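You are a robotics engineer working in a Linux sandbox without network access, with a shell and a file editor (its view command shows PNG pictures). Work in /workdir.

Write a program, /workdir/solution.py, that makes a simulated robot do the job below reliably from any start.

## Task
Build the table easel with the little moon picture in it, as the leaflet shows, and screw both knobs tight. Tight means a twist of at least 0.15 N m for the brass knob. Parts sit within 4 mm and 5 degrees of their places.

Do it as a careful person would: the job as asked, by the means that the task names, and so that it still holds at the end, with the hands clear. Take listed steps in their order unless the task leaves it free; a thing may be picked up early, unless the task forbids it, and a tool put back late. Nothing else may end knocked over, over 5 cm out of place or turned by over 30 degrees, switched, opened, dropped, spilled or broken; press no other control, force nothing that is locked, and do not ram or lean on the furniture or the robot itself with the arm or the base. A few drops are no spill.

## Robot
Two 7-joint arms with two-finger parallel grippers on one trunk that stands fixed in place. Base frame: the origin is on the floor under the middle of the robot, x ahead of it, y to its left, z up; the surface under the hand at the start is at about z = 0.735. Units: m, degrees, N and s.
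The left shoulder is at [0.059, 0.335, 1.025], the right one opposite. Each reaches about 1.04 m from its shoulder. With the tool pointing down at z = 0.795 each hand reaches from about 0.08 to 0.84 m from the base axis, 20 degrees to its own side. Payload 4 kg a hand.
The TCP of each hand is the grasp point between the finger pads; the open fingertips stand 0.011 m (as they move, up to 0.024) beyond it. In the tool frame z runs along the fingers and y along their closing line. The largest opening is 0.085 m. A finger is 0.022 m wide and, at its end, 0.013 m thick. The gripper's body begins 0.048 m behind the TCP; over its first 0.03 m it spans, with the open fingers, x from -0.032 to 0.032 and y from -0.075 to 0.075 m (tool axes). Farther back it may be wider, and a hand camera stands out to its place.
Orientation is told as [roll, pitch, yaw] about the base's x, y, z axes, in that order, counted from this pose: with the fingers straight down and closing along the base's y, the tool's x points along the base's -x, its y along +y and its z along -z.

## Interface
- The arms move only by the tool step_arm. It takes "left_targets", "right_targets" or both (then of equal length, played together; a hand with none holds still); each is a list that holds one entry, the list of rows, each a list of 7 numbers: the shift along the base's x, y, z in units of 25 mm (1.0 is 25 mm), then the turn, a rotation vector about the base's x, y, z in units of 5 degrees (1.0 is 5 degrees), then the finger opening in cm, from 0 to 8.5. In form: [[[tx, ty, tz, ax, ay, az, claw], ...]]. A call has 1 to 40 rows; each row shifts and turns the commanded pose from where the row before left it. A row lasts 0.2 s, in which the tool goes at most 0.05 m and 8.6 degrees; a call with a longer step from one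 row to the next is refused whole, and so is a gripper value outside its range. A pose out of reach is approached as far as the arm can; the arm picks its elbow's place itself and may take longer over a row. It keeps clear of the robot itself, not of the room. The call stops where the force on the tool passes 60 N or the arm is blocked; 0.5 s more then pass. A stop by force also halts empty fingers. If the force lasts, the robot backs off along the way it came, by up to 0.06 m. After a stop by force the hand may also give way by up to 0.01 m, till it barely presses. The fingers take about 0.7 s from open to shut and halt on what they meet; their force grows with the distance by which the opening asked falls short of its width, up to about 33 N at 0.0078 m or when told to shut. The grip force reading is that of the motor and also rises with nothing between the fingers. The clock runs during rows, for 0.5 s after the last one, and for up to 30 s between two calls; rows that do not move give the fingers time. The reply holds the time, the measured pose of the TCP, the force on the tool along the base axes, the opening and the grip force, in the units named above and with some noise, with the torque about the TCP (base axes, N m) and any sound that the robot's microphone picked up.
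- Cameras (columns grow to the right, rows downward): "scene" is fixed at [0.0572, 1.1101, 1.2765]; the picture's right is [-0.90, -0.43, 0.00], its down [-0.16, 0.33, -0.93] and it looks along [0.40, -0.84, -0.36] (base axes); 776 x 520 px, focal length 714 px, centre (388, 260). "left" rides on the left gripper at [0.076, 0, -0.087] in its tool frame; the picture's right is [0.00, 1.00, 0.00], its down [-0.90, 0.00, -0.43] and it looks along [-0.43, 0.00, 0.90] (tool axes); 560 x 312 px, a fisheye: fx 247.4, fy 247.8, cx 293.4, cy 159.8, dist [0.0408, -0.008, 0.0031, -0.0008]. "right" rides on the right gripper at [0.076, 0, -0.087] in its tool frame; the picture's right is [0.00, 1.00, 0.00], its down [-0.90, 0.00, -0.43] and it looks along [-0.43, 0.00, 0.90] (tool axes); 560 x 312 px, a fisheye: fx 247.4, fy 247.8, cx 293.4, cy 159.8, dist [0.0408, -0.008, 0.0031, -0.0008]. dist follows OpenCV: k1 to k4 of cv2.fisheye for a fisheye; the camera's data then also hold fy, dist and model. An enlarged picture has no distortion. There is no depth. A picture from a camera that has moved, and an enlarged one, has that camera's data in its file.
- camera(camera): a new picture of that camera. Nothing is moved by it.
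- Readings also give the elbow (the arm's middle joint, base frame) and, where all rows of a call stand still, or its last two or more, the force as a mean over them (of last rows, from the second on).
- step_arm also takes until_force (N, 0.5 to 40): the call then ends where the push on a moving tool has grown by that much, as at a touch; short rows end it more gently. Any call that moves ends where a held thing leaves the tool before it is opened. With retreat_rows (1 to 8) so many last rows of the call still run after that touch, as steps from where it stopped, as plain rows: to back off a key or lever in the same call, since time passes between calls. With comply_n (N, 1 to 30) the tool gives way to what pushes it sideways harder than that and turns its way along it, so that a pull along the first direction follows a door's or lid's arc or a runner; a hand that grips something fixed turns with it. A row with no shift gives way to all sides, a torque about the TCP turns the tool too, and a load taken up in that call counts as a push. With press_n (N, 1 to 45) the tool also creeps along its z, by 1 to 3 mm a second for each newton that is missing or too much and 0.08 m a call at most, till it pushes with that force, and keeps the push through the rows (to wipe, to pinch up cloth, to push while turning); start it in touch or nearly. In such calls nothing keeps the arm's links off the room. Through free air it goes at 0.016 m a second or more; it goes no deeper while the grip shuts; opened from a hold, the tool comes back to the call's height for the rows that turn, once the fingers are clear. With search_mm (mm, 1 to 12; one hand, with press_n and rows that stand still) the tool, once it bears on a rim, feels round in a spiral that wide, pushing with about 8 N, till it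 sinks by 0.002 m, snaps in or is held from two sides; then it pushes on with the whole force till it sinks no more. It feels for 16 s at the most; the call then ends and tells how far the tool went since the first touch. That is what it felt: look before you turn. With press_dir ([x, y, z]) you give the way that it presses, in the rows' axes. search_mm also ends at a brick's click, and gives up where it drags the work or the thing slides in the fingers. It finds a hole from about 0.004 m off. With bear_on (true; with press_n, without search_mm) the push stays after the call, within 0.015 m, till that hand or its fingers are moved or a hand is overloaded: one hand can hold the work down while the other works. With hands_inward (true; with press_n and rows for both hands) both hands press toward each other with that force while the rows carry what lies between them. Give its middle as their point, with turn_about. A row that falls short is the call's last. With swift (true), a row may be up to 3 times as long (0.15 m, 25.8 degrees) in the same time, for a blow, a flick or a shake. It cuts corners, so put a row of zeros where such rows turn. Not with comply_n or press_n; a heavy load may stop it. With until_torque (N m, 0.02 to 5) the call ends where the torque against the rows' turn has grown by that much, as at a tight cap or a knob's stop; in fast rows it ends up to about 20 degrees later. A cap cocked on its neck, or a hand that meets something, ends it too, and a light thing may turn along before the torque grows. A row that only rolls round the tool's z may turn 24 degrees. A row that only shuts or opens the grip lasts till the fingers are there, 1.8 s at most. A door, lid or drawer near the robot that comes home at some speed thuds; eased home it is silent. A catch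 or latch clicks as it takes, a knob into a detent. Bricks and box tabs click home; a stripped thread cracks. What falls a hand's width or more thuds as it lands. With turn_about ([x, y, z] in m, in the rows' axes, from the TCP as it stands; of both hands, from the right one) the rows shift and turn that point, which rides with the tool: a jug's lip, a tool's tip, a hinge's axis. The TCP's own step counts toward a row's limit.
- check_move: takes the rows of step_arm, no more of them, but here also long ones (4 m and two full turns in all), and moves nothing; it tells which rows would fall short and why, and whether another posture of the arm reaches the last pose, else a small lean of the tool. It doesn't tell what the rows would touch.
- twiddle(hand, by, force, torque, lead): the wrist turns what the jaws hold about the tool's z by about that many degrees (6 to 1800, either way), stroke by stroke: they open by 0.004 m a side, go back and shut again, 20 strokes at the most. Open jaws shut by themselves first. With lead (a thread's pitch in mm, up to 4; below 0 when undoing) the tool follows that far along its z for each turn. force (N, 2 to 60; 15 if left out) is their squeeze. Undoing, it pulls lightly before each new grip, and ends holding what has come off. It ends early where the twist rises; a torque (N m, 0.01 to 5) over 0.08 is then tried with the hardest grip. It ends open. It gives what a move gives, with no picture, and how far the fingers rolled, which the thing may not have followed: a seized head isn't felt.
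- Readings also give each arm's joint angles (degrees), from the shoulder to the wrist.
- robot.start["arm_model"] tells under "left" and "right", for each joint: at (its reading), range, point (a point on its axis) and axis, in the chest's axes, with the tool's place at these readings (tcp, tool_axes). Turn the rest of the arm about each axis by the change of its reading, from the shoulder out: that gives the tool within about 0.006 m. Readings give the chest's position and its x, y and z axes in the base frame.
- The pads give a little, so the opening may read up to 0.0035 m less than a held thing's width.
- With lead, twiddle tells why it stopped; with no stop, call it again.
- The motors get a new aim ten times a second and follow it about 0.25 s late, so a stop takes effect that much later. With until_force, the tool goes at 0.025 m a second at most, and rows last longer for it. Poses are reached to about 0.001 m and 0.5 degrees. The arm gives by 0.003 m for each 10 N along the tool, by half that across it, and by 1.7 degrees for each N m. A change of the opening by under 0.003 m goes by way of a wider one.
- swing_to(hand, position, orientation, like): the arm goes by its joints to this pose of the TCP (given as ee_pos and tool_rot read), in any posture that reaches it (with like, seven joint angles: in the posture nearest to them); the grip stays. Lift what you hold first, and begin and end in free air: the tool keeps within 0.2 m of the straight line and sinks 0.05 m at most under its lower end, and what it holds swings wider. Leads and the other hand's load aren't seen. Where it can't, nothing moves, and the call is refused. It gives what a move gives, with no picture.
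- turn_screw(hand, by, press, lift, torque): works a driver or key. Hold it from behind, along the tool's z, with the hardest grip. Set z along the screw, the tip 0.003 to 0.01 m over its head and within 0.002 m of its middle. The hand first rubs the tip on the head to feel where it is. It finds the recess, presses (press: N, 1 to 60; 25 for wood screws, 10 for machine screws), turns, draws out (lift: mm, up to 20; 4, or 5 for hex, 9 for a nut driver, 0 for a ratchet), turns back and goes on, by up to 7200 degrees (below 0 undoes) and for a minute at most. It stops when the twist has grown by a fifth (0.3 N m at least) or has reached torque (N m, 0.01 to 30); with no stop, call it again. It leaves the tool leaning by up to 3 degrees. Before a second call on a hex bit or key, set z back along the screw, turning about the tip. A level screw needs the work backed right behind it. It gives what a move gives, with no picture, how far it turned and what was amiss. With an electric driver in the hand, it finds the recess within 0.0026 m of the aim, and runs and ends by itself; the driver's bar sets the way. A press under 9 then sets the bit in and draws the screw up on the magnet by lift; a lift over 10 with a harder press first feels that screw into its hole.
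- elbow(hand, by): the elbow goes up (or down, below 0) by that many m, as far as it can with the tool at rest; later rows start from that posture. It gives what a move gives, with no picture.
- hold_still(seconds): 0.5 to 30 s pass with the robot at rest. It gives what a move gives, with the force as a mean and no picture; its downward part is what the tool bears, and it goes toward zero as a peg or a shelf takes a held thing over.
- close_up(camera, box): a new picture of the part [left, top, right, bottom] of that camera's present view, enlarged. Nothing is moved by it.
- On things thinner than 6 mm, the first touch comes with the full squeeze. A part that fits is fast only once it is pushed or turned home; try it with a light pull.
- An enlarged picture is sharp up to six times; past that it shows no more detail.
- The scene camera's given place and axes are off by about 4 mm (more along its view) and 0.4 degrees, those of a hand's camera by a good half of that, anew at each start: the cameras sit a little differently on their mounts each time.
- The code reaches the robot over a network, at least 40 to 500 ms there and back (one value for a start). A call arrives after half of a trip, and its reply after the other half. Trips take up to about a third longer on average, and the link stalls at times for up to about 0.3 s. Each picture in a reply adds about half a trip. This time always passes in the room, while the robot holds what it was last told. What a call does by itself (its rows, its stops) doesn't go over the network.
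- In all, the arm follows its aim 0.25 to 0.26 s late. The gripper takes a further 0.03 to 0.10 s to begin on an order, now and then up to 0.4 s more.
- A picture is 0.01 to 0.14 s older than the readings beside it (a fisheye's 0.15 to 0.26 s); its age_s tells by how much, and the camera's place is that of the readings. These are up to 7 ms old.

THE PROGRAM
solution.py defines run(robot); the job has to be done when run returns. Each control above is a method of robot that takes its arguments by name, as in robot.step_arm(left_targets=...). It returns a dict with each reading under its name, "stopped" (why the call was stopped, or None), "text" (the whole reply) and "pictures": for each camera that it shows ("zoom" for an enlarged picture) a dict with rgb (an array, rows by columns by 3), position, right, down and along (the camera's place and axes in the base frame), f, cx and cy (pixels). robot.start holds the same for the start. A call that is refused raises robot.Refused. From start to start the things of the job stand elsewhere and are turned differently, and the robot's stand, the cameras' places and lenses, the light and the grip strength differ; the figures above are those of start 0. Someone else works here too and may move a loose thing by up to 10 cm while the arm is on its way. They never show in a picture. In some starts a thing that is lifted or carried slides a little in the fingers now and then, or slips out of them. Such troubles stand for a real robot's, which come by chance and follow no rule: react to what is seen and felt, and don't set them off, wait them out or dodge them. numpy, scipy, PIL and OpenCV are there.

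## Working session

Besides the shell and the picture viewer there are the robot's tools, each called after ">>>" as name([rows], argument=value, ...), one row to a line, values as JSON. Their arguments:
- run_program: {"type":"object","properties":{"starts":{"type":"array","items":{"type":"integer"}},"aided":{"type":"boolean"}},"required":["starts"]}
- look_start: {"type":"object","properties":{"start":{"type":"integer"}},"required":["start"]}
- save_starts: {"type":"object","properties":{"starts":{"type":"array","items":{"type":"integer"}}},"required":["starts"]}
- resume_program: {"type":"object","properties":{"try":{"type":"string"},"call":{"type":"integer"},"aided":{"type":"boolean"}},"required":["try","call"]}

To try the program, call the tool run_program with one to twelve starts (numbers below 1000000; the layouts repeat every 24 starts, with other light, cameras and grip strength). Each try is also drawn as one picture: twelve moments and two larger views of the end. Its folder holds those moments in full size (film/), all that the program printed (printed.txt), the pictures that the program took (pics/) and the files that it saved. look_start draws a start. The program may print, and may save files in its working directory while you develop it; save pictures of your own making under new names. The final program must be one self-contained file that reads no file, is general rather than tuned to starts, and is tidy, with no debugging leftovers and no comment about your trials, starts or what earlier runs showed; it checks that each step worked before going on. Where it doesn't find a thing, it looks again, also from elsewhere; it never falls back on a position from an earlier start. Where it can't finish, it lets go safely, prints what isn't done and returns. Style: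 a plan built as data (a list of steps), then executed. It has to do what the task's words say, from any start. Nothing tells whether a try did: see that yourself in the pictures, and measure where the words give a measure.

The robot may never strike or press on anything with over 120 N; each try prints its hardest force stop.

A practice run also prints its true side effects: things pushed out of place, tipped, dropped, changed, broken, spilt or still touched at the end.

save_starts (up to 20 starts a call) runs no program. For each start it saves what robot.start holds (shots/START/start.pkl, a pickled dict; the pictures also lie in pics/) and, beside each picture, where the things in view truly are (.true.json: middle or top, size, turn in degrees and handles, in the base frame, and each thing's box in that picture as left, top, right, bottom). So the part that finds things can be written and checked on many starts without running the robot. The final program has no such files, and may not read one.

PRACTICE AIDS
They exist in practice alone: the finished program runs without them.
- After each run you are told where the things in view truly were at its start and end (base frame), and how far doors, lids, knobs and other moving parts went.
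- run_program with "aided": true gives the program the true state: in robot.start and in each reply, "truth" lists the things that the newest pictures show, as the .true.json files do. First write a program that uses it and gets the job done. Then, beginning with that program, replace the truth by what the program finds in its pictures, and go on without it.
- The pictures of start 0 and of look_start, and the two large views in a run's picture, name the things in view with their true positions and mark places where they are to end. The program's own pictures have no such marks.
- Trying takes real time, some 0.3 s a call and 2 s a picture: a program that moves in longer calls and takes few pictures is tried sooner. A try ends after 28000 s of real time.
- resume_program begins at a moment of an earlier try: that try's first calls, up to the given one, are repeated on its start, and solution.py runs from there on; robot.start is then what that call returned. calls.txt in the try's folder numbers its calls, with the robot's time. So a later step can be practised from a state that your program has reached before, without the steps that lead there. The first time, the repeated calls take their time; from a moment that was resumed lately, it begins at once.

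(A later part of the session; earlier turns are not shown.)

```bash
cd /workdir; ls; ls src dev; wc -l src/*; cat build.sh; cat src/10_geometry.py src/20_shapes.py
```

```text
__pycache__
build.sh
dev
pics
runs
shots
solution.py
src
start0
dev:
ds.py
e1.py
e2.py
e3.py
e4.py
e5.py
iktest.py
kall.sh
kin.py
lay.py
lib.py
meas.py
meas2.py
meas3.py
mont.py
p1.pkl
plan_view.py
prof.py
rl.py
show.py
sub.py
t1.py
t2.py
t3.py
t4.py
t5.py
t6.py
t7.py
t8.py
t9.py
tail.py
tr.sh
tw.py
v1.py
v1b.py
v2.py
v3.py
v4.py
w6.py
why.py
why2.py
whyh.py
xlib.py

src:
10_geometry.py
20_shapes.py
25_vision.py
30_arms.py
40_workplace.py
50_handling.py
60_finding.py
70_mounting.py
80_plan.py
  152 src/10_geometry.py
  178 src/20_shapes.py
  236 src/25_vision.py
  226 src/30_arms.py
  332 src/40_workplace.py
  253 src/50_handling.py
  111 src/60_finding.py
  263 src/70_mounting.py
  152 src/80_plan.py
 1903 total
#!/bin/bash
# build.sh [dev] [extra python lines]
cd /workdir; cat src/*.py > solution.py
if [ "$1" = dev ]; then cat dev/tail.py >> solution.py; shift; for l in "$@"; do echo "$l" >> solution.py; done; fi
python3 -m py_compile solution.py
"""Build the table easel with the moon picture in it and screw both knobs tight.

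The hand cameras find every part by fitting its edges; each move is simulated for reach and
clearance before it is made. PLAN, at the end of the file, lists the steps.
Units are metres, degrees and newtons; a pose is a 4 x 4 matrix in the base frame.
"""
import copy
import itertools
from collections import Counter, namedtuple
from contextlib import contextmanager

import cv2
import numpy as np
from scipy.spatial.transform import Rotation

MM = 0.001
X, Y, Z = np.eye(3)
TABLE_Z = 0.735


class Trouble(Exception):
    """A step did not work out; it may be tried again."""


def first(results):
    """The first result that is one, or None."""
    return next(filter(None, results), None)


# ---------------------------------------------------------------- geometry

def unit(v):
    return v / (np.linalg.norm(v, axis=-1, keepdims=True) + 1e-12)


def cross(a, b):
    return a[..., [1, 2, 0]] * b[..., [2, 0, 1]] - a[..., [2, 0, 1]] * b[..., [1, 2, 0]]


def wrap(angle):
    return (angle + 180.0) % 360.0 - 180.0


def rodrigues(vector):
    return cv2.Rodrigues(np.asarray(vector, float))[0]


def rotation_vector(matrix):
    return Rotation.from_matrix(matrix[:3, :3]).as_rotvec()


def frame(position=(0, 0, 0), axes=None):
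    pose = np.eye(4)
    pose[:3, 3] = position
    if axes is not None:
        pose[:3, :3] = axes
    return pose


def shift(x=0.0, y=0.0, z=0.0):
    return frame((x, y, z))


def spin(axis, angle):
    return frame(axes=rodrigues(np.radians(angle) * axis))


def inverse(pose):
    return frame(-pose[:3, 3] @ pose[:3, :3], pose[:3, :3].T)


def apply(pose, points):
    return np.asarray(points) @ pose[:3, :3].T + pose[:3, 3]


def on_table(x, y, yaw):
    return shift(x, y, TABLE_Z) @ spin(Z, yaw)


def heading(direction):
    return np.degrees(np.arctan2(direction[1], direction[0]))


def distance(a, b):
    return np.linalg.norm(a[:3, 3] - b[:3, 3])


def angle_between(a, b):
    return np.degrees(np.arccos(np.clip(((a[:3, :3] * b[:3, :3]).sum() - 1) / 2, -1, 1)))


class Boxes:
    """A set of oriented boxes, for clearance and for lines of sight."""

    def __init__(self, poses=(), halves=()):
        self.poses = np.reshape(np.asarray(poses, float), (-1, 4, 4))
        self.halves = np.reshape(np.asarray(halves, float), (-1, 3))

    @classmethod
    def spans(cls, *spans):
        """Boxes along the axes, each given as (x0, x1, y0, y1, z0, z1) in mm."""
        ends = np.reshape(np.array(spans, float), (-1, 3, 2)) * MM
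        return cls([frame(middle) for middle in ends.mean(2)], np.abs(ends[..., 1] - ends[..., 0]) / 2)

    @classmethod
    def join(cls, sets):
        sets = [cls(), *sets]
        return cls(np.concatenate([s.poses for s in sets]), np.concatenate([s.halves for s in sets]))

    def __add__(self, other):
        return Boxes.join([self, other])

    def at(self, pose):
        return Boxes(pose @ self.poses, self.halves)

    def grown(self, by):
        return Boxes(self.poses, np.maximum(self.halves + by, 1e-5))

    def corners(self):
        signs = np.array(list(itertools.product((-1, 1), repeat=3)))
        local = signs * self.halves[:, None]
        return local @ self.poses[:, :3, :3].transpose(0, 2, 1) + self.poses[:, None, :3, 3]

    def gap(self, other, enough=0.05):
        """The least separation of the two sets, below 0 where they overlap, at most `enough`."""
        offset = self.poses[None, :, :3, 3] - other.poses[:, None, :3, 3]
        outside = np.maximum(np.abs(offset @ other.poses[:, :3, :3]) - other.halves[:, None], 0)
        j, i = np.nonzero(outside ** 2 @ np.ones(3) < (np.linalg.norm(self.halves, axis=1) + enough) ** 2)
        if not len(i):
            return enough
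        a, b = self.poses[i, :3, :3].transpose(0, 2, 1), other.poses[j, :3, :3].transpose(0, 2, 1)
        crossed = cross(a[:, :, None], b[:, None]).reshape(-1, 9, 3)
        crossed = np.where(np.linalg.norm(crossed, axis=2, keepdims=True) > 1e-3, unit(crossed), a[:, :1])
        axes = np.concatenate([a, b, crossed], axis=1).transpose(0, 2, 1)
        apart = (np.abs(offset[j, i][:, None] @ axes) - self.halves[i][:, None] @ np.abs(a @ axes)
                 - other.halves[j][:, None] @ np.abs(b @ axes))
        return min(enough, apart[:, 0].max(1).min())

    def contain(self, points):
        local = (points[None] - self.poses[:, None, :3, 3]) @ self.poses[:, :3, :3]
        return (np.abs(local) < self.halves[:, None]).all(2).any(0)

    def hide(self, points, eye):
        """For each point, whether a box lies between it and the eye."""
        axes = self.poses[:, :3, :3]
        start = (points[None] - self.poses[:, None, :3, 3]) @ axes
        way = (eye - points)[None] @ axes + 1e-12
        low, high = (-self.halves[:, None] - start) / way, (self.halves[:, None] - start) / way
        enter, leave = np.minimum(low, high).max(2), np.maximum(low, high).min(2)
        return ((enter < leave) & (leave > 0) & (enter < 1)).any(0)


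# ---------------------------------------------------------------- the parts and their edges

GRAZING = 0.12
SEAT = shift(z=0.0495) @ spin(X, -10)
MAST_X = (-0.05, 0.05)
MAST_LENGTH = 0.158
STUD_LENGTH = 0.022
SOCKET_DEPTH = 0.035
PLATE = 0.012


def edge(a, b, one, other, rounding=0.0, count=None):
    """Samples along an edge: point, tangent, the normals of both faces, and (rounding, 0, 0)."""
    count = count or max(2, round(np.sqrt(np.linalg.norm(b - a) / MM)))
    return np.array([[a + (b - a) * (k + 1) / (count + 1), unit(b - a), one, other, rounding * X]
                     for k in range(count)])


def box_edges(boxes, rounding=0.0):
    """The outer edges of a set of boxes."""
    found = []
    for pose, half in zip(boxes.poses, boxes.halves):
        for k, s, t in itertools.product(range(3), (-1, 1), (-1, 1)):
            along, one, other = np.roll(pose[:3, :3].T, -k, axis=0)
            length, out, up = np.roll(half, -k)
            middle = pose[:3, 3] + s * out * one + t * up * other
            found.append(edge(middle - length * along, middle + length * along, s * one, t * other, rounding * MM))
    found = np.concatenate(found)
    aside = 0.3 * MM * (found[:, 2] - found[:, 3])
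    return found[~(boxes.contain(found[:, 0] + aside) | boxes.contain(found[:, 0] - aside))]


def figure(pose, corners, count=None):
    """The rim of a hole or a painted figure in the xy plane of a pose; corners in mm."""
    points, normal = apply(pose, np.c_[corners, np.zeros(len(corners))] * MM), pose[:3, 2]
    return np.concatenate([edge(a, b, normal, normal, count=count) for a, b in zip(points, np.roll(points, 1, 0))])


def square(pose, side):
    return figure(pose, np.array([(-1, -1), (1, -1), (1, 1), (-1, 1)]) * side / 2)


def circle(pose, radius, count=16):
    angles = np.arange(count) * 2 * np.pi / count
    return figure(pose, np.c_[np.cos(angles), np.sin(angles)] * radius / np.cos(np.pi / count), 1)


def turned(rings, count=48):
    """Samples on a smooth round surface; a ring is (radius, height, tilt of its normal)."""
    found = []
    for (radius, height, tilt), angle in itertools.product(rings, np.arange(count) * 2 * np.pi / count):
        outward = np.array([np.cos(angle), np.sin(angle), 0])
        normal = outward * np.cos(np.radians(tilt)) + Z * np.sin(np.radians(tilt))
        found.append([(radius * outward + height * Z) * MM, 0 * X, normal, normal, 0 * X])
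    return np.array(found)


def pale_wood(hue, saturation, brightness):
    return ((hue > 20) & (hue < 80) & (saturation > 0.13)) | (brightness > 1.3)


def dark_wood(hue, saturation, brightness):
    return (hue < 32) & (saturation > 0.13)


def brass(hue, saturation, brightness):
    return (hue > 32) & (hue < 60) & (saturation > 0.5)


class Shape:
    """A rigid thing: its boxes, edges and colour, how it rests, and its broad piece that shows from above."""

    def __init__(self, name, boxes, edges, colour=None, rest=np.eye(4), inset=0.9):
        self.name, self.boxes, self.edges = name, boxes, np.concatenate(edges)
        self.colour, self.rest, self.top = colour, rest, (self, np.eye(4))
        self.inner = boxes.grown(-inset * MM)
        self.core = (self.inner.corners()[0] + self.inner.poses[0, :3, 3]) / 2
        self.middle = self.core.mean(0)

    def carrying(self, riders):
        """This shape with others fixed to it, each given with its pose in this one's frame."""
        whole = copy.copy(self)
        for shape, pose in riders:
            edges = shape.edges.copy()
            edges[:, :4] = edges[:, :4] @ pose[:3, :3].T
            edges[:, 0] += pose[:3, 3]
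            whole.edges = np.concatenate([whole.edges, edges])
            whole.boxes, whole.inner = whole.boxes + shape.boxes.at(pose), whole.inner + shape.inner.at(pose)
            if shape.boxes.halves[0, 0] > 0.05 and pose[2, 3] > whole.top[1][2, 3]:
                whole.top = shape, pose
        return whole

    def outline(self, eye):
        """Points and tangents of the edges that show from an eye, in the thing's own frame."""
        points, tangents, one, other, rounding = self.edges.transpose(1, 0, 2)
        sight = unit(eye - points)
        facing = np.array([(one * sight).sum(1), (other * sight).sum(1)])
        smooth = ~tangents.any(1)
        shown = np.where(smooth, np.abs(facing[0] - 0.02) < 0.07, facing.max(0) > GRAZING)
        tangents = np.where(smooth[:, None], unit(np.cross(one, sight)), tangents)
        rim = unit(np.cross(tangents, sight))
        rim *= np.sign((rim * (one + other)).sum(1, keepdims=True))
        bulge = np.where(facing.min(0)[:, None] < GRAZING, rim, unit(one + other))
        points = points + rounding[:, :1] * (bulge - one - other)
        shown[shown] = ~self.inner.hide(points[shown], eye)
        return points[shown], tangents[shown]


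def base_shape():
    block = Boxes.spans((-75, 75, -17, 17, -40, 0)).at(SEAT)
    feet = Boxes.spans((-79, -53, -49, 81, 0, 11), (53, 79, -49, 81, 0, 11))
    bevels = box_edges(feet, 2.2)
    sockets = [square(SEAT @ shift(x), 14.4) for x in MAST_X]
    return Shape('base', block + feet, [box_edges(block), bevels[bevels[:, 0, 2] > MM], *sockets], pale_wood)


def mast_shape():
    wood, stud = Boxes.spans((-7, 7, -7, 7, 0, 158)), Boxes.spans((-2.5, 2.5, -2.5, 2.5, 158, 180))
    edges = box_edges(wood, 2.0)
    edges[edges[:, 1, 2] != 0, 4] = 0
    thread = turned([(3, height, 0) for height in range(161, 175, 3)])
    return Shape('mast', wood + stud, [edges, thread], pale_wood, shift(z=0.007) @ spin(Y, 90))


def ledge_shape():
    boxes = Boxes.spans((-85, 85, -29, 14, 0, 12), (-85, 85, -29, -24, 12, 18))
    holes = [square(shift(x, 0, PLATE), 15.2) for x in MAST_X]
    return Shape('ledge', boxes, [box_edges(boxes), *holes], dark_wood)


def bar_shape():
    boxes = Boxes.spans((-70, 70, -29, 14, 6, 18), (-70, 70, -29, -24, 0, 6), (-70, 70, 9, 14, 0, 6))
    holes = [circle(shift(x, 0, 0.018), 4) for x in MAST_X]
    return Shape('top bar', boxes, [box_edges(boxes), *holes], pale_wood)


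def picture_shape(thickness=15.0, moon_radii=(11.9, 16.4)):
    boxes = Boxes.spans((-75, 75, -thickness / 2, thickness / 2, 0, 110))
    moon = [circle(shift(-0.042, -0.0075, 0.0812) @ spin(X, 90), radius) for radius in moon_radii]
    return Shape('picture', boxes, [box_edges(boxes), *moon], rest=shift(z=0.008))


def holder_shape():
    boxes = Boxes.spans((-40, 40, -35, 35, 0, 8), (-40, 40, -18, -9, 8, 30), (-40, 40, 9, 18, 8, 30))
    return Shape('picture holder', boxes, [box_edges(boxes)])


def knob_shape():
    side = [(12.6, height, 0) for height in (2, 5, 8, 11)]
    dome = [(12.6 * np.cos(a), 12 + 6 * np.sin(a), np.degrees(np.arctan2(12.6 * np.sin(a), 6 * np.cos(a))))
            for a in np.radians((2, 5, 9, 14, 20, 28, 38, 50, 65))]
    foot = circle(np.eye(4), 12.6, 24)
    foot[:, 2], foot[:, 3] = unit(foot[:, 0]), -Z
    return Shape('knob', Boxes.spans((-12, 12, -12, 12, 0, 18)), [turned(side + dome), foot], brass, inset=3.5)


def leaflet_shape():
    face = spin(X, -29.5) @ spin(X, 90)
    boxes = Boxes.spans((-210, 210, 0, 302, -5, 0)).at(face) + Boxes.spans(
        (-210, 210, 150, 193, 0, 262), (-210, 210, 100, 150, 0, 170), (-210, 210, 50, 100, 0, 82))
    panels = [figure(face, [(x, y), (x + 101, y), (x + 101, y + 132), (x, y + 132)], 4)
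              for x in (-202, -101, 0, 101) for y in (9, 141)]
    border = figure(face, [(-210, 0), (210, 0), (210, 302), (-210, 302)], 20)
    return Shape('leaflet', boxes, [border, *panels])


def table_shape():
    """The table's top, from its front edge on, with the wall and the window sill behind it."""
    boxes = Boxes.spans((0, 440, -900, 1200, -60, 0), (440, 600, -900, 1200, -60, 1200),
                        (372, 440, -900, 1200, 108, 146))
    return Shape('table', boxes, [edge(-0.4 * Y, 0.5 * Y, Z, -X, count=90)])


BASE, MAST, LEDGE, BAR = base_shape(), mast_shape(), ledge_shape(), bar_shape()
PICTURE, HOLDER, KNOB = picture_shape(), holder_shape(), knob_shape()
LEAFLET, TABLE = leaflet_shape(), table_shape()
```

```bash
cd /workdir; cat src/25_vision.py
```

```text
# ---------------------------------------------------------------- vision

ENOUGH_EDGES = 0.55
GLARE = 245
ON_TABLE = (20, 20, 0.05, 0.02, 0.02, 15)
COARSE = (12, 8, 5, 3, 2, 1)
FINE = (3, 2, 1.2, 0.8)
MOUNT_SPREAD = np.r_[1.7 * MM, 1.7 * MM, 3 * MM, np.radians((0.2, 0.2, 0.2))]


def twist_pose(twist):
    return frame(twist[:3], rodrigues(twist[3:]))


class View:
    """An enlarged picture. `mount` is its camera's error (shift, turn), shared by all its pictures."""

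    def __init__(self, picture, mount, blockers):
        axes = np.array([picture['right'], picture['down'], picture['along']]).T
        self.given = frame(picture['position'], Rotation.from_matrix(axes).as_matrix())
        self.mount, self.blockers = mount, blockers
        self.focal, self.centre = picture['f'], np.array([picture['cx'], picture['cy']]) - 0.5
        self.image = cv2.GaussianBlur(picture['rgb'].astype(np.float32), (0, 0), 0.7)
        pixels = self.image[::8, ::8].reshape(-1, 3)
        colourfulness = np.ptp(pixels, axis=1) / (pixels.max(1) + 1)
        dull = (colourfulness <= np.percentile(colourfulness, 50)) & (pixels.max(1) < GLARE)
        self.grey = np.median(pixels[dull], axis=0) + 1 if dull.any() else np.full(3, 200.0)

    @property
    def pose(self):
        return self.given @ twist_pose(self.mount)

    def project(self, points):
        local = apply(inverse(self.pose), points)
        return self.focal * local[..., :2] / np.maximum(local[..., 2:], 1e-4) + self.centre

    def pixels_per_mm(self, point):
        return self.focal * MM / max(apply(inverse(self.pose), point)[2], 0.08)

    def shows(self, points, blockers):
        pixels = self.project(points)
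        shown = ((pixels > 5) & (pixels < np.array(self.image.shape[1::-1]) - 6)).all(1)
        shown[shown] = ~(self.blockers + blockers).hide(points[shown], self.pose[:3, 3])
        return shown

    def sample(self, pixels):
        """The colours at a two-dimensional array of pixel places."""
        return cv2.remap(self.image, pixels.astype(np.float32), None, cv2.INTER_LINEAR,
                         borderMode=cv2.BORDER_REPLICATE)

    def tint(self, pixels):
        """Hue, saturation and brightness, relative to the grey of the picture; glare counts as very bright."""
        colours = self.sample(pixels)
        colours = colours / self.grey * (1 + (colours.max(2, keepdims=True) > GLARE))
        return cv2.split(cv2.cvtColor(colours.astype(np.float32), cv2.COLOR_RGB2HSV))

    def edges_near(self, pixels, along, window):
        """How far across its direction each edge really is, and how plainly it shows (0 to 1)."""
        steps = np.arange(-window - 2, window + 2.1, 0.5)
        across = pixels[:, None] + (along[:, ::-1] * (-1, 1))[:, None] * steps[:, None]
        profile = sum(self.sample(across + k * along[:, None]) for k in (-1.5, 0, 1.5)) / 3
        slope = np.linalg.norm(profile[:, 2:] - profile[:, :-2], axis=2) / (profile[:, 1:-1].mean(2) + 60)
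        before, here, after = slope[:, :-2], slope[:, 1:-1], slope[:, 2:]
        merit = np.sqrt(here) * np.exp(-(steps[2:-2] / window) ** 2) * ((here >= before) & (here > after))
        best = np.arange(len(pixels)), merit.argmax(1)
        finer = (before - after)[best] / ((before + after - 2 * here)[best] - 1e-9) / 4
        plainness = ((here[best] - 0.025) / 0.075).clip(0, 1) * (merit[best] > 0)
        return steps[2:-2][best[1]] + finer.clip(-1, 1), plainness


def match(shape, pose, view, blockers, window):
    """The edges of a thing in one view: points, directions in the picture, misses and weights."""
    points, tangents = shape.outline(apply(inverse(pose), view.pose[:3, 3]))
    points, tangents = apply(pose, points), tangents @ pose[:3, :3].T
    shown = view.shows(points, blockers)
    points, pixels = points[shown], view.project(points[shown])
    along = unit(view.project(points + 1e-4 * tangents[shown]) - pixels)
    misses, weights = view.edges_near(pixels, along, window) if len(points) else (np.zeros(0),) * 2
    return points, along, misses, weights


def fit(shape, pose, views, blockers, spread=ON_TABLE, pivot=None, windows=COARSE, calibrate=False):
    """Move a pose till the thing's edges lie on those in the views.

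    spread (mm and degrees, in the pivot's axes) tells how far it may be off, windows (mm) how far
    to look for an edge in each round. With calibrate, the cameras' mounts are fitted too.
    """
    pivot = frame(apply(pose, shape.middle)) if pivot is None else pivot
    local, twist = inverse(pivot) @ pose, np.zeros(6)
    mounts = list({id(view.mount): view.mount for view in views}.values()) if calibrate else []
    spread = np.r_[np.multiply(spread[:3], MM), np.radians(spread[3:]), np.tile(MOUNT_SPREAD, len(mounts))]
    for window in windows:
        found = []
        for view in views:
            width = max(2.0, window * view.pixels_per_mm(apply(pose, shape.middle)))
            points, along, miss, weight = match(shape, pose, view, blockers, width)
            camera = view.pose
            seen, across = apply(inverse(camera), points), along[:, ::-1] * (-1, 1)
            rate = view.focal / seen[:, 2:] * np.c_[across, -(across * seen[:, :2]).sum(1) / seen[:, 2]]
            push = rate @ camera[:3, :3].T @ pivot[:3, :3]
            columns = [push, np.cross(apply(inverse(pivot), points), push)]
            columns += [-np.c_[rate, np.cross(seen, rate)] * (view.mount is mount) for mount in mounts]
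            found.append((np.hstack(columns), miss, weight, np.full(len(miss), width)))
        rows, misses, weights, widths = map(np.concatenate, zip(*found))
        step, state = np.zeros(len(spread)), np.concatenate([twist, *mounts])
        for scale in (1.0, 0.5, 0.3, 0.2):
            trust = weights / (1 + ((misses - rows @ step) / np.maximum(widths * scale, 0.5)) ** 2)
            step = np.linalg.solve((rows.T * trust) @ rows + np.diag(spread ** -2.0),
                                   (rows.T * trust) @ misses - state / spread ** 2)
        for k, unknown in enumerate([twist, *mounts]):
            unknown += step[6 * k:6 * k + 6]
        pose = pivot @ twist_pose(twist) @ local
    return pose


def support(shape, pose, views, blockers, tolerance=0.6):
    """How well the views bear out a pose: the weight of the evidence, and the share of edges found."""
    hits, coloured = [], [0.5]
    for view in views:
        width = max(1.2, tolerance * view.pixels_per_mm(apply(pose, shape.middle)))
        points, _, misses, weights = match(shape, pose, view, blockers, 2 * width)
        if len(points):
            washed_out = (weights < 0.3) & (view.sample(view.project(points)[None])[0, :, 1] > GLARE)
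            hits.extend((weights * np.exp(-(misses / width) ** 2 / 2))[~washed_out])
        core = apply(pose, shape.core)
        core = core[view.shows(core, blockers)]
        if shape.colour and len(core):
            coloured.extend(shape.colour(*view.tint(view.project(core)[None]))[0])
    found = sum(hits) * min(1.0, 2 * np.mean(coloured))
    return found - 0.45 * len(hits), found / max(len(hits), 25)


def best_fit(shape, guesses, views, blockers, tolerance=0.6, allowed=lambda pose: True, **options):
    """Of several guesses, the fitted pose that the views bear out best, or None."""
    poses = list(filter(allowed, (fit(shape, guess, views, blockers, **options) for guess in filter(allowed, guesses))))
    rated = [(*support(shape, pose, views, blockers, tolerance), k) for k, pose in enumerate(poses)]
    borne_out = [(evidence, k) for evidence, share, k in rated if share > ENOUGH_EDGES]
    return poses[max(borne_out)[1]] if borne_out else None


def table_grid(area, cell, height):
    x, y = np.meshgrid(np.arange(*area[0], cell), np.arange(*area[1], cell))
    return np.dstack([x, y, np.full_like(x, TABLE_Z + height)])


def shown_on_grid(view, grid, blockers, every=4):
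    coarse = grid[every // 2::every, every // 2::every]
    shown = view.shows(coarse.reshape(-1, 3), blockers).reshape(coarse.shape[:2])
    return cv2.resize(shown.astype(np.float32), grid.shape[1::-1])


def peaks(score, count, apart):
    score = score.copy()
    for _ in range(count):
        _, best, _, (column, row) = cv2.minMaxLoc(score)
        if best > 0.15:
            yield row, column
        cv2.circle(score, (column, row), apart, 0, -1)


def guess_by_outline(shape, rest, views, blockers, area, count=4, cell=0.0025):
    """Poses at which the rim of the thing's top lies on edges in the views."""
    points = apply(rest, shape.edges[:, 0])
    tangents, one, other = (shape.edges[:, k] @ rest[:3, :3].T for k in (1, 2, 3))
    level = tangents.any(1) & (np.abs(tangents[:, 2]) < 0.3) & (np.maximum(one[:, 2], other[:, 2]) > 0.7)
    rim = level & (points[:, 2] > points[level, 2].max() - 0.007)
    middle = (points[rim].max(0) + points[rim].min(0)) / 2
    grid = table_grid(area, cell, middle[2])
    maps, seen = np.zeros((8, *grid.shape[:2]), np.float32), 0
    for view in views:
        flat, shown = np.log(view.sample(view.project(grid)) + 60), shown_on_grid(view, grid, blockers)
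        gx, gy = cv2.Sobel(flat, -1, 1, 0), cv2.Sobel(flat, -1, 0, 1)
        slopes = [np.linalg.norm(gx * np.sin(a) - gy * np.cos(a), axis=2) for a in np.arange(8) * np.pi / 8]
        for k in range(8):
            plain = ((slopes[k] - slopes[k - 4] - 0.15) / 0.6).clip(0, 1).astype(np.float32)
            maps[k] += shown * cv2.GaussianBlur(cv2.dilate(plain, None), (0, 0), 0.8)
        seen = seen + shown
    pad, (rows, columns) = int(0.1 / cell), grid.shape[:2]
    maps = np.pad(maps / np.maximum(seen, 1), ((0, 0), (pad, pad), (pad, pad)))
    yaws, scores = np.arange(0, 360, 5), []
    for yaw in yaws:
        offsets = np.round(apply(spin(Z, yaw), points[rim] - middle) / cell).astype(int) + pad
        ways = np.round((heading(tangents[rim].T) + yaw) / 22.5).astype(int) % 8
        scores.append(sum(maps[k, j:j + rows, i:i + columns] for (i, j, _), k in zip(offsets, ways)) / len(ways))
    best = yaws[np.argmax(scores, axis=0)]
    return [on_table(*grid[at][:2], best[at] + flip) @ shift(*-middle[:2]) @ rest
            for at in peaks(np.max(scores, axis=0), count, int(0.015 / cell)) for flip in (0, 180)]


def guess_by_colour(shape, rest, views, blockers, area, count=4, cell=0.0025):
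    """Poses at which a small round thing lies on a spot of its colour."""
    middle = apply(rest, shape.middle)
    grid = table_grid(area, cell, middle[2])
    shown = [shown_on_grid(view, grid, blockers) for view in views]
    spots = sum(s * shape.colour(*view.tint(view.project(grid))) for s, view in zip(shown, views))
    spots = spots / np.maximum(sum(shown), 1)
    score = cv2.GaussianBlur(spots, (0, 0), 0.006 / cell) - cv2.GaussianBlur(spots, (0, 0), 0.02 / cell)
    return [on_table(*grid[at][:2], turn) @ shift(2 * MM) @ shift(*-middle[:2]) @ rest
            for at in peaks(score, count, int(0.02 / cell)) for turn in (0, 120, 240)]


def search(shape, views, blockers, area, tolerance=0.6):
    """The pose of a thing that rests somewhere on the table, or None."""
    guess, windows = (guess_by_colour, (4, 3, 2, 1)) if shape is KNOB else (guess_by_outline, COARSE)
    top, where = shape.top
    guesses = [pose @ inverse(where) for pose in guess(top, shape.rest @ where, views, blockers, area)]
    return best_fit(shape, guesses, views, blockers, tolerance,
                    lambda pose: shape.boxes.at(pose).gap(blockers) > -6 * MM, windows=windows)


def clutter(views, known, area, cell=0.005, coarse=4):
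    """Columns that hold all the colourful things on the table which are not among the known ones."""
    grid = table_grid(area, cell, 0)
    heights, verdicts = np.zeros(grid.shape[:2], np.float32), []
    for view in views:
        hue, saturation, brightness = view.tint(view.project(grid))
        colourful = (saturation > 0.25) & (brightness > 0.5) & ((hue < 185) | (hue > 260))
        colourful = cv2.dilate(cv2.erode(colourful.astype(np.float32), np.ones((2, 2))), None)
        verdicts.append((2 * colourful - 1) * (shown_on_grid(view, grid, known.grown(0.008), 1) > 0.5))
    standing = np.ones(grid.shape[:2], bool)
    for height in np.arange(0.01, 0.14, 0.01):
        votes = []
        for view, verdict in zip(views, verdicts):
            eye = view.pose[:3, 3]
            behind = eye + (grid - eye) * (eye[2] - TABLE_Z) / (eye[2] - TABLE_Z - height)
            places = (behind - grid[0, 0])[..., :2] / cell
            votes.append(cv2.remap(verdict, places.astype(np.float32), None, cv2.INTER_NEAREST))
        filled = (np.min(votes, axis=0) >= 0) & (np.sum(votes, axis=0) >= 2)
        heights[filled & standing] = height + 0.01
        standing &= cv2.dilate(filled.astype(np.uint8), np.ones((5, 5))) > 0
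    tops = cv2.dilate(heights, np.ones((coarse, coarse)), anchor=(0, 0))[::coarse, ::coarse]
    middles = grid[::coarse, ::coarse][tops > 0] + (coarse - 1) * cell / 2 * (X + Y)
    return Boxes([frame(middle) for middle in middles],
                 [(coarse * cell / 2, coarse * cell / 2, top) for top in tops[tops > 0]])
```

```bash
cd /workdir; cat src/30_arms.py
```

```text
# ---------------------------------------------------------------- arms

DOWN = frame(axes=np.diag([-1.0, 1.0, -1.0]))
HAND_CAMERA = frame((0.076, 0, -0.087), np.array([Y, unit(np.array([-0.9026, 0, -0.4306])),
                                                  unit(np.array([-0.4306, 0, 0.9026]))]).T)
SIGHT_LINE = 11.5
OPEN = 0.085
WRIST_BACK = 0.31
UPPER_ARM, FOREARM = 0.421, 0.314
ARM_REACH = 0.727
MOST_DROOP, LEAST_DROOP = 28, 15
GIVE = np.array([0.15, 0.15, 0.3]) * MM
EASY_JOINTS = np.array([(-100, 100), (-35, 90), (-100, 100), (4, 136), (-145, 145), (18, 114), (-168, 168)])
EASY_POSTURE = np.array([0.0, 5.0, 5.0, 100.0, -10.0, 55.0, 10.0])
HAND_BODY = Boxes.spans((-31, 31, -42, 42, -100, -47), (-20, 20, -74, 74, -96, -31),
                        (-37, 37, -37, 37, -240, -100), (-44, 44, -44, 44, -355, -240),
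                        (-53, -28, -15, 15, -121, -82), (30, 78, -48, 48, -169, -139))
CAMERA_BODY = Boxes.spans((62, 101, -15, 15, -116, -81), (30, 70, -8, 8, -126, -100))


def fingertip(width):
    """How far the fingertips stand beyond the TCP at this opening."""
    return np.interp(width, (0, 0.014, 0.028, 0.043, 0.06, 0.075, 0.085),
                     (0.024, 0.0239, 0.0231, 0.0215, 0.0185, 0.0145, 0.011))


def finger_boxes(width):
    half, tip = width / 2 / MM, fingertip(width) / MM
    return Boxes.join(Boxes.spans((-11, 11, side * half, side * (half + 13), tip - 39, tip),
                                  (-14, 14, side * (half + 1), side * (half + 31), tip - 54, tip - 39),
                                  (-19, 19, side * min(half, 20), side * (half + 14), -60, tip - 50))
                      for side in (-1, 1))


def hand_boxes(width):
    return (HAND_BODY + CAMERA_BODY).grown(2 * MM) + finger_boxes(width)


def viewpoint(target, away, azimuth, lean, yaw):
    """The tool's pose at which its camera looks at a point, leaning from straight down toward an azimuth."""
    sight = spin(Z, azimuth) @ spin(Y, -lean) @ spin(Z, yaw - azimuth)
    axes = (sight @ spin(Y, SIGHT_LINE) @ DOWN)[:3, :3]
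    return frame(target + away * sight[:3, 2] - axes @ HAND_CAMERA[:3, 3], axes)


def swing_twist(pose):
    """Split a tool's orientation into its lean from straight down and its turn about itself."""
    axis = cross(-Z, pose[:3, 2])
    swing = unit(axis) * np.arctan2(np.linalg.norm(axis), -pose[2, 2])
    return swing, heading(-rodrigues(-swing) @ pose[:3, 0])


def glide(start, end, long_way=False, step=0.04, angle=8.0):
    """The poses, one row apart, of a straight move; the hand may turn the long way round."""
    (swing0, twist0), (swing1, twist1) = swing_twist(start), swing_twist(end)
    twist = wrap(twist1 - twist0)
    if long_way:
        twist -= np.copysign(360.0, twist)

    def pose_at(t):
        axes = rodrigues(swing0 + t * (swing1 - swing0)) @ (spin(Z, twist0 + t * twist) @ DOWN)[:3, :3]
        return frame(start[:3, 3] + t * (end[:3, 3] - start[:3, 3]), axes)

    rate = max(angle_between(pose_at(t), pose_at(t + 0.02)) for t in (0.0, 0.49, 0.98)) / 0.02
    count = int(np.ceil(max(distance(start, end) / step, rate / angle, 1)))
    return [pose_at(k / count) for k in range(1, count + 1)]


class Arm:
    """One arm: its readings, and a model that tells how it will follow a path."""

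    def __init__(self, name, start):
        self.name = name
        self.side = 1 if name == 'left' else -1
        model = start['arm_model'][name]
        chest = frame(start['chest position'], np.array(start['chest axes']).T)
        self.zero = np.array(model['at'])
        self.limits = np.array(model['range']) + (2, -2)
        self.points = apply(chest, model['point'])
        self.axes = unit(np.array(model['axis']) @ chest[:3, :3].T)
        self.tool = chest @ frame(model['tcp'], Rotation.from_matrix(np.array(model['tool_axes']).T).as_matrix())
        self.screws = np.zeros((7, 4, 4))
        self.screws[:, :3, :3] = cross(np.eye(3), self.axes[:, None])
        self.screws[:, :3, 3] = cross(self.points, self.axes)
        self.shoulder = self.points[1]
        self.claw, self.mount, self.park, self.posture, self.stance = OPEN, np.zeros(6), None, EASY_POSTURE, 0.0
        self.read(start)
        self.aim, self.samples = self.pose, 1

    def read(self, reply):
        axes = Rotation.from_euler('xyz', reply[f'{self.name}_tool_rot'], degrees=True).as_matrix()
        self.pose = frame(reply[f'{self.name}_ee_pos'], axes) @ DOWN
        self.joints = np.array(reply[f'{self.name}_joint angles'], float)
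        self.width = reply[f'{self.name}_gripper_width']
        self.force = np.array(reply[f'{self.name}_ft_force'], float)
        self.torque = np.array(reply[f'{self.name}_wrist_torque'], float)

    @property
    def wrist(self):
        """The angle of the last joint, counted about the tool's z."""
        return self.joints[6] * np.sign(self.axes[6] @ self.tool[:3, 2])

    def arrived(self, aim):
        """Keep track of the commanded pose, around which the tool comes to rest a little at random."""
        load = self.force @ self.pose[:3, :3] * (np.linalg.norm(self.force) > 2.5)
        unloaded = self.pose @ shift(*-GIVE * load)
        if aim is None or distance(aim, unloaded) > 3 * MM or angle_between(aim, unloaded) > 1.5:
            self.aim, self.samples = unloaded, 1
        else:
            self.samples = min(self.samples + 1, 4)
            turn = rotation_vector(unloaded @ inverse(aim)) * (angle_between(aim, self.aim) > 0.01)
            self.aim = frame(aim[:3, 3] + (unloaded - aim)[:3, 3] / self.samples,
                             rodrigues(turn / self.samples) @ aim[:3, :3])

    def forward(self, joints):
        """The tool's pose, and each joint's axis and place."""
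        angles = np.radians(joints - self.zero)[:, None, None]
        turns = np.eye(4) + np.sin(angles) * self.screws + (1 - np.cos(angles)) * (self.screws @ self.screws)
        chain = np.array(list(itertools.accumulate(turns, np.matmul)))
        axes, points = ((chain[:, :3, :3] @ part[..., None])[..., 0] for part in (self.axes, self.points))
        return chain[-1] @ self.tool, axes, points + chain[:, :3, 3]

    def step(self, joints, goal, spare=0.0):
        """The least change of the joints that takes the tool to a pose nearby, plus a swing of the elbow."""
        for share in (0.5, 1.0, 1.0):
            pose, axes, points = self.forward(joints)
            error = np.r_[goal[:3, 3] - pose[:3, 3], cv2.Rodrigues(goal[:3, :3] @ pose[:3, :3].T)[0].ravel()]
            jacobian = np.hstack([cross(axes, pose[:3, 3] - points), axes]).T
            joints = joints + spare + np.degrees(np.linalg.solve(jacobian @ jacobian.T + 1e-4 * np.eye(6),
                                                                 error * share) @ jacobian)
            spare = 0.0
        return joints

    def droop(self, joints):
        """How far the elbow is turned from its highest place about the line from shoulder to wrist."""
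        points = self.forward(joints)[2]
        along, elbow = unit(points[5] - self.shoulder), points[3] - self.shoulder
        level = unit(cross(along, Z))
        return heading((elbow @ cross(level, along), elbow @ level))

    def has_sunk(self, joints):
        """Whether the elbow is to be raised; it is not while the arm works in a stance with a low elbow."""
        return not self.stance and abs(self.droop(joints)) > MOST_DROOP

    def lifted(self, joints):
        """The joint angles after the elbow has been raised with the tool at rest."""
        goal = self.forward(joints)[0]
        for _ in range(20):
            _, axes, points = self.forward(joints)
            spare = 8 * np.linalg.svd(np.hstack([cross(axes, goal[:3, 3] - points), axes]).T)[2][-1]
            joints = self.step(joints, goal, min(spare, -spare, key=lambda way: abs(self.droop(joints + way))))
            if abs(self.droop(joints)) < LEAST_DROOP:
                break
        return joints

    def follow(self, joints, path, limits=EASY_JOINTS):
        """The joint angles along a path, or None where the arm would not get through it within the limits."""
        track = []
        for goal in path:
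            before, joints = joints, self.step(joints, goal)
            if self.slack(goal) < 0 or np.abs(joints - before).max() > 35:
                return None
            if self.has_sunk(joints):
                joints = self.lifted(joints)
            if ((joints < np.minimum(limits[:, 0], before)) | (joints > np.maximum(limits[:, 1], before))).any():
                return None
            track.append(joints)
        return track

    def bends(self, pose):
        """The sizes of the last four joint angles at a pose within reach, in the arm's present stance."""
        tool = pose[:3, 2]
        reach = pose[:3, 3] - WRIST_BACK * tool - self.shoulder
        length = np.linalg.norm(reach)
        level = rodrigues(np.radians(self.stance) * reach / length) @ unit(cross(Z, reach))
        at_elbow = np.arccos(np.clip((length ** 2 - UPPER_ARM ** 2 - FOREARM ** 2) / (2 * UPPER_ARM * FOREARM), -1, 1))
        at_wrist = np.arctan2(UPPER_ARM * np.sin(at_elbow), FOREARM + UPPER_ARM * np.cos(at_elbow))
        forearm = rodrigues(level * at_wrist) @ reach / length
        hinge = unit(cross(forearm, tool))
        return np.abs([np.degrees(at_elbow), heading((hinge @ level, -tool @ level)),
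                       np.degrees(np.arccos(np.clip(forearm @ tool, -1, 1))),
                       heading((-hinge @ pose[:3, 1], -hinge @ pose[:3, 0]))])

    def strain(self, pose):
        """A cost for poses near the ends of the joints' ranges or of the reach; infinite beyond them."""
        slack = self.slack(pose)
        if slack < 0.004:
            return np.inf
        bends = self.bends(pose)
        spare = np.minimum(bends - EASY_JOINTS[3:, 0], EASY_JOINTS[3:, 1] - bends)
        if spare.min() < 2:
            return np.inf
        return 0.004 / (slack + 0.01) + (1.5 / (spare[1:] + 3)).sum() + 0.15 * (1 + pose[2, 2])

    def slack(self, pose):
        """How much farther from the shoulder the wrist could go than it is at this pose."""
        return ARM_REACH - np.linalg.norm(pose[:3, 3] - WRIST_BACK * pose[:3, 2] - self.shoulder)

    def within_reach(self, pose):
        """The pose, drawn toward the shoulder if it is out of reach."""
        inward = unit((self.shoulder - pose[:3, 3] + WRIST_BACK * pose[:3, 2]) * (1, 1, 0))
        return shift(*inward * 1.5 * max(0.0, 0.01 - self.slack(pose))) @ pose

    def link_boxes(self, joints):
        points = self.forward(joints)[2]
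        poses, halves = [], []
        for a, b in ((points[1], points[3]), (points[3], points[5])):
            along = unit(b - a)
            across = unit(cross(along, Z + 0.01 * X))
            poses.append(frame((a + b) / 2, np.array([across, cross(along, across), along]).T))
            halves.append((0.046, 0.046, np.linalg.norm(b - a) / 2 + 0.04))
        return Boxes(poses, halves)

    def boxes(self):
        return hand_boxes(self.width).at(self.pose) + self.link_boxes(self.joints)

    def rows(self, path):
        """The rows of step_arm that lead from the commanded pose along a path."""
        rows = []
        for before, after in zip([self.aim, *path], path):
            move = (after[:3, 3] - before[:3, 3]) / 0.025
            turn = np.degrees(rotation_vector(after @ inverse(before))) / 5
            rows.append([float(v) for v in (*move, *turn, self.claw * 100)])
        return rows
```

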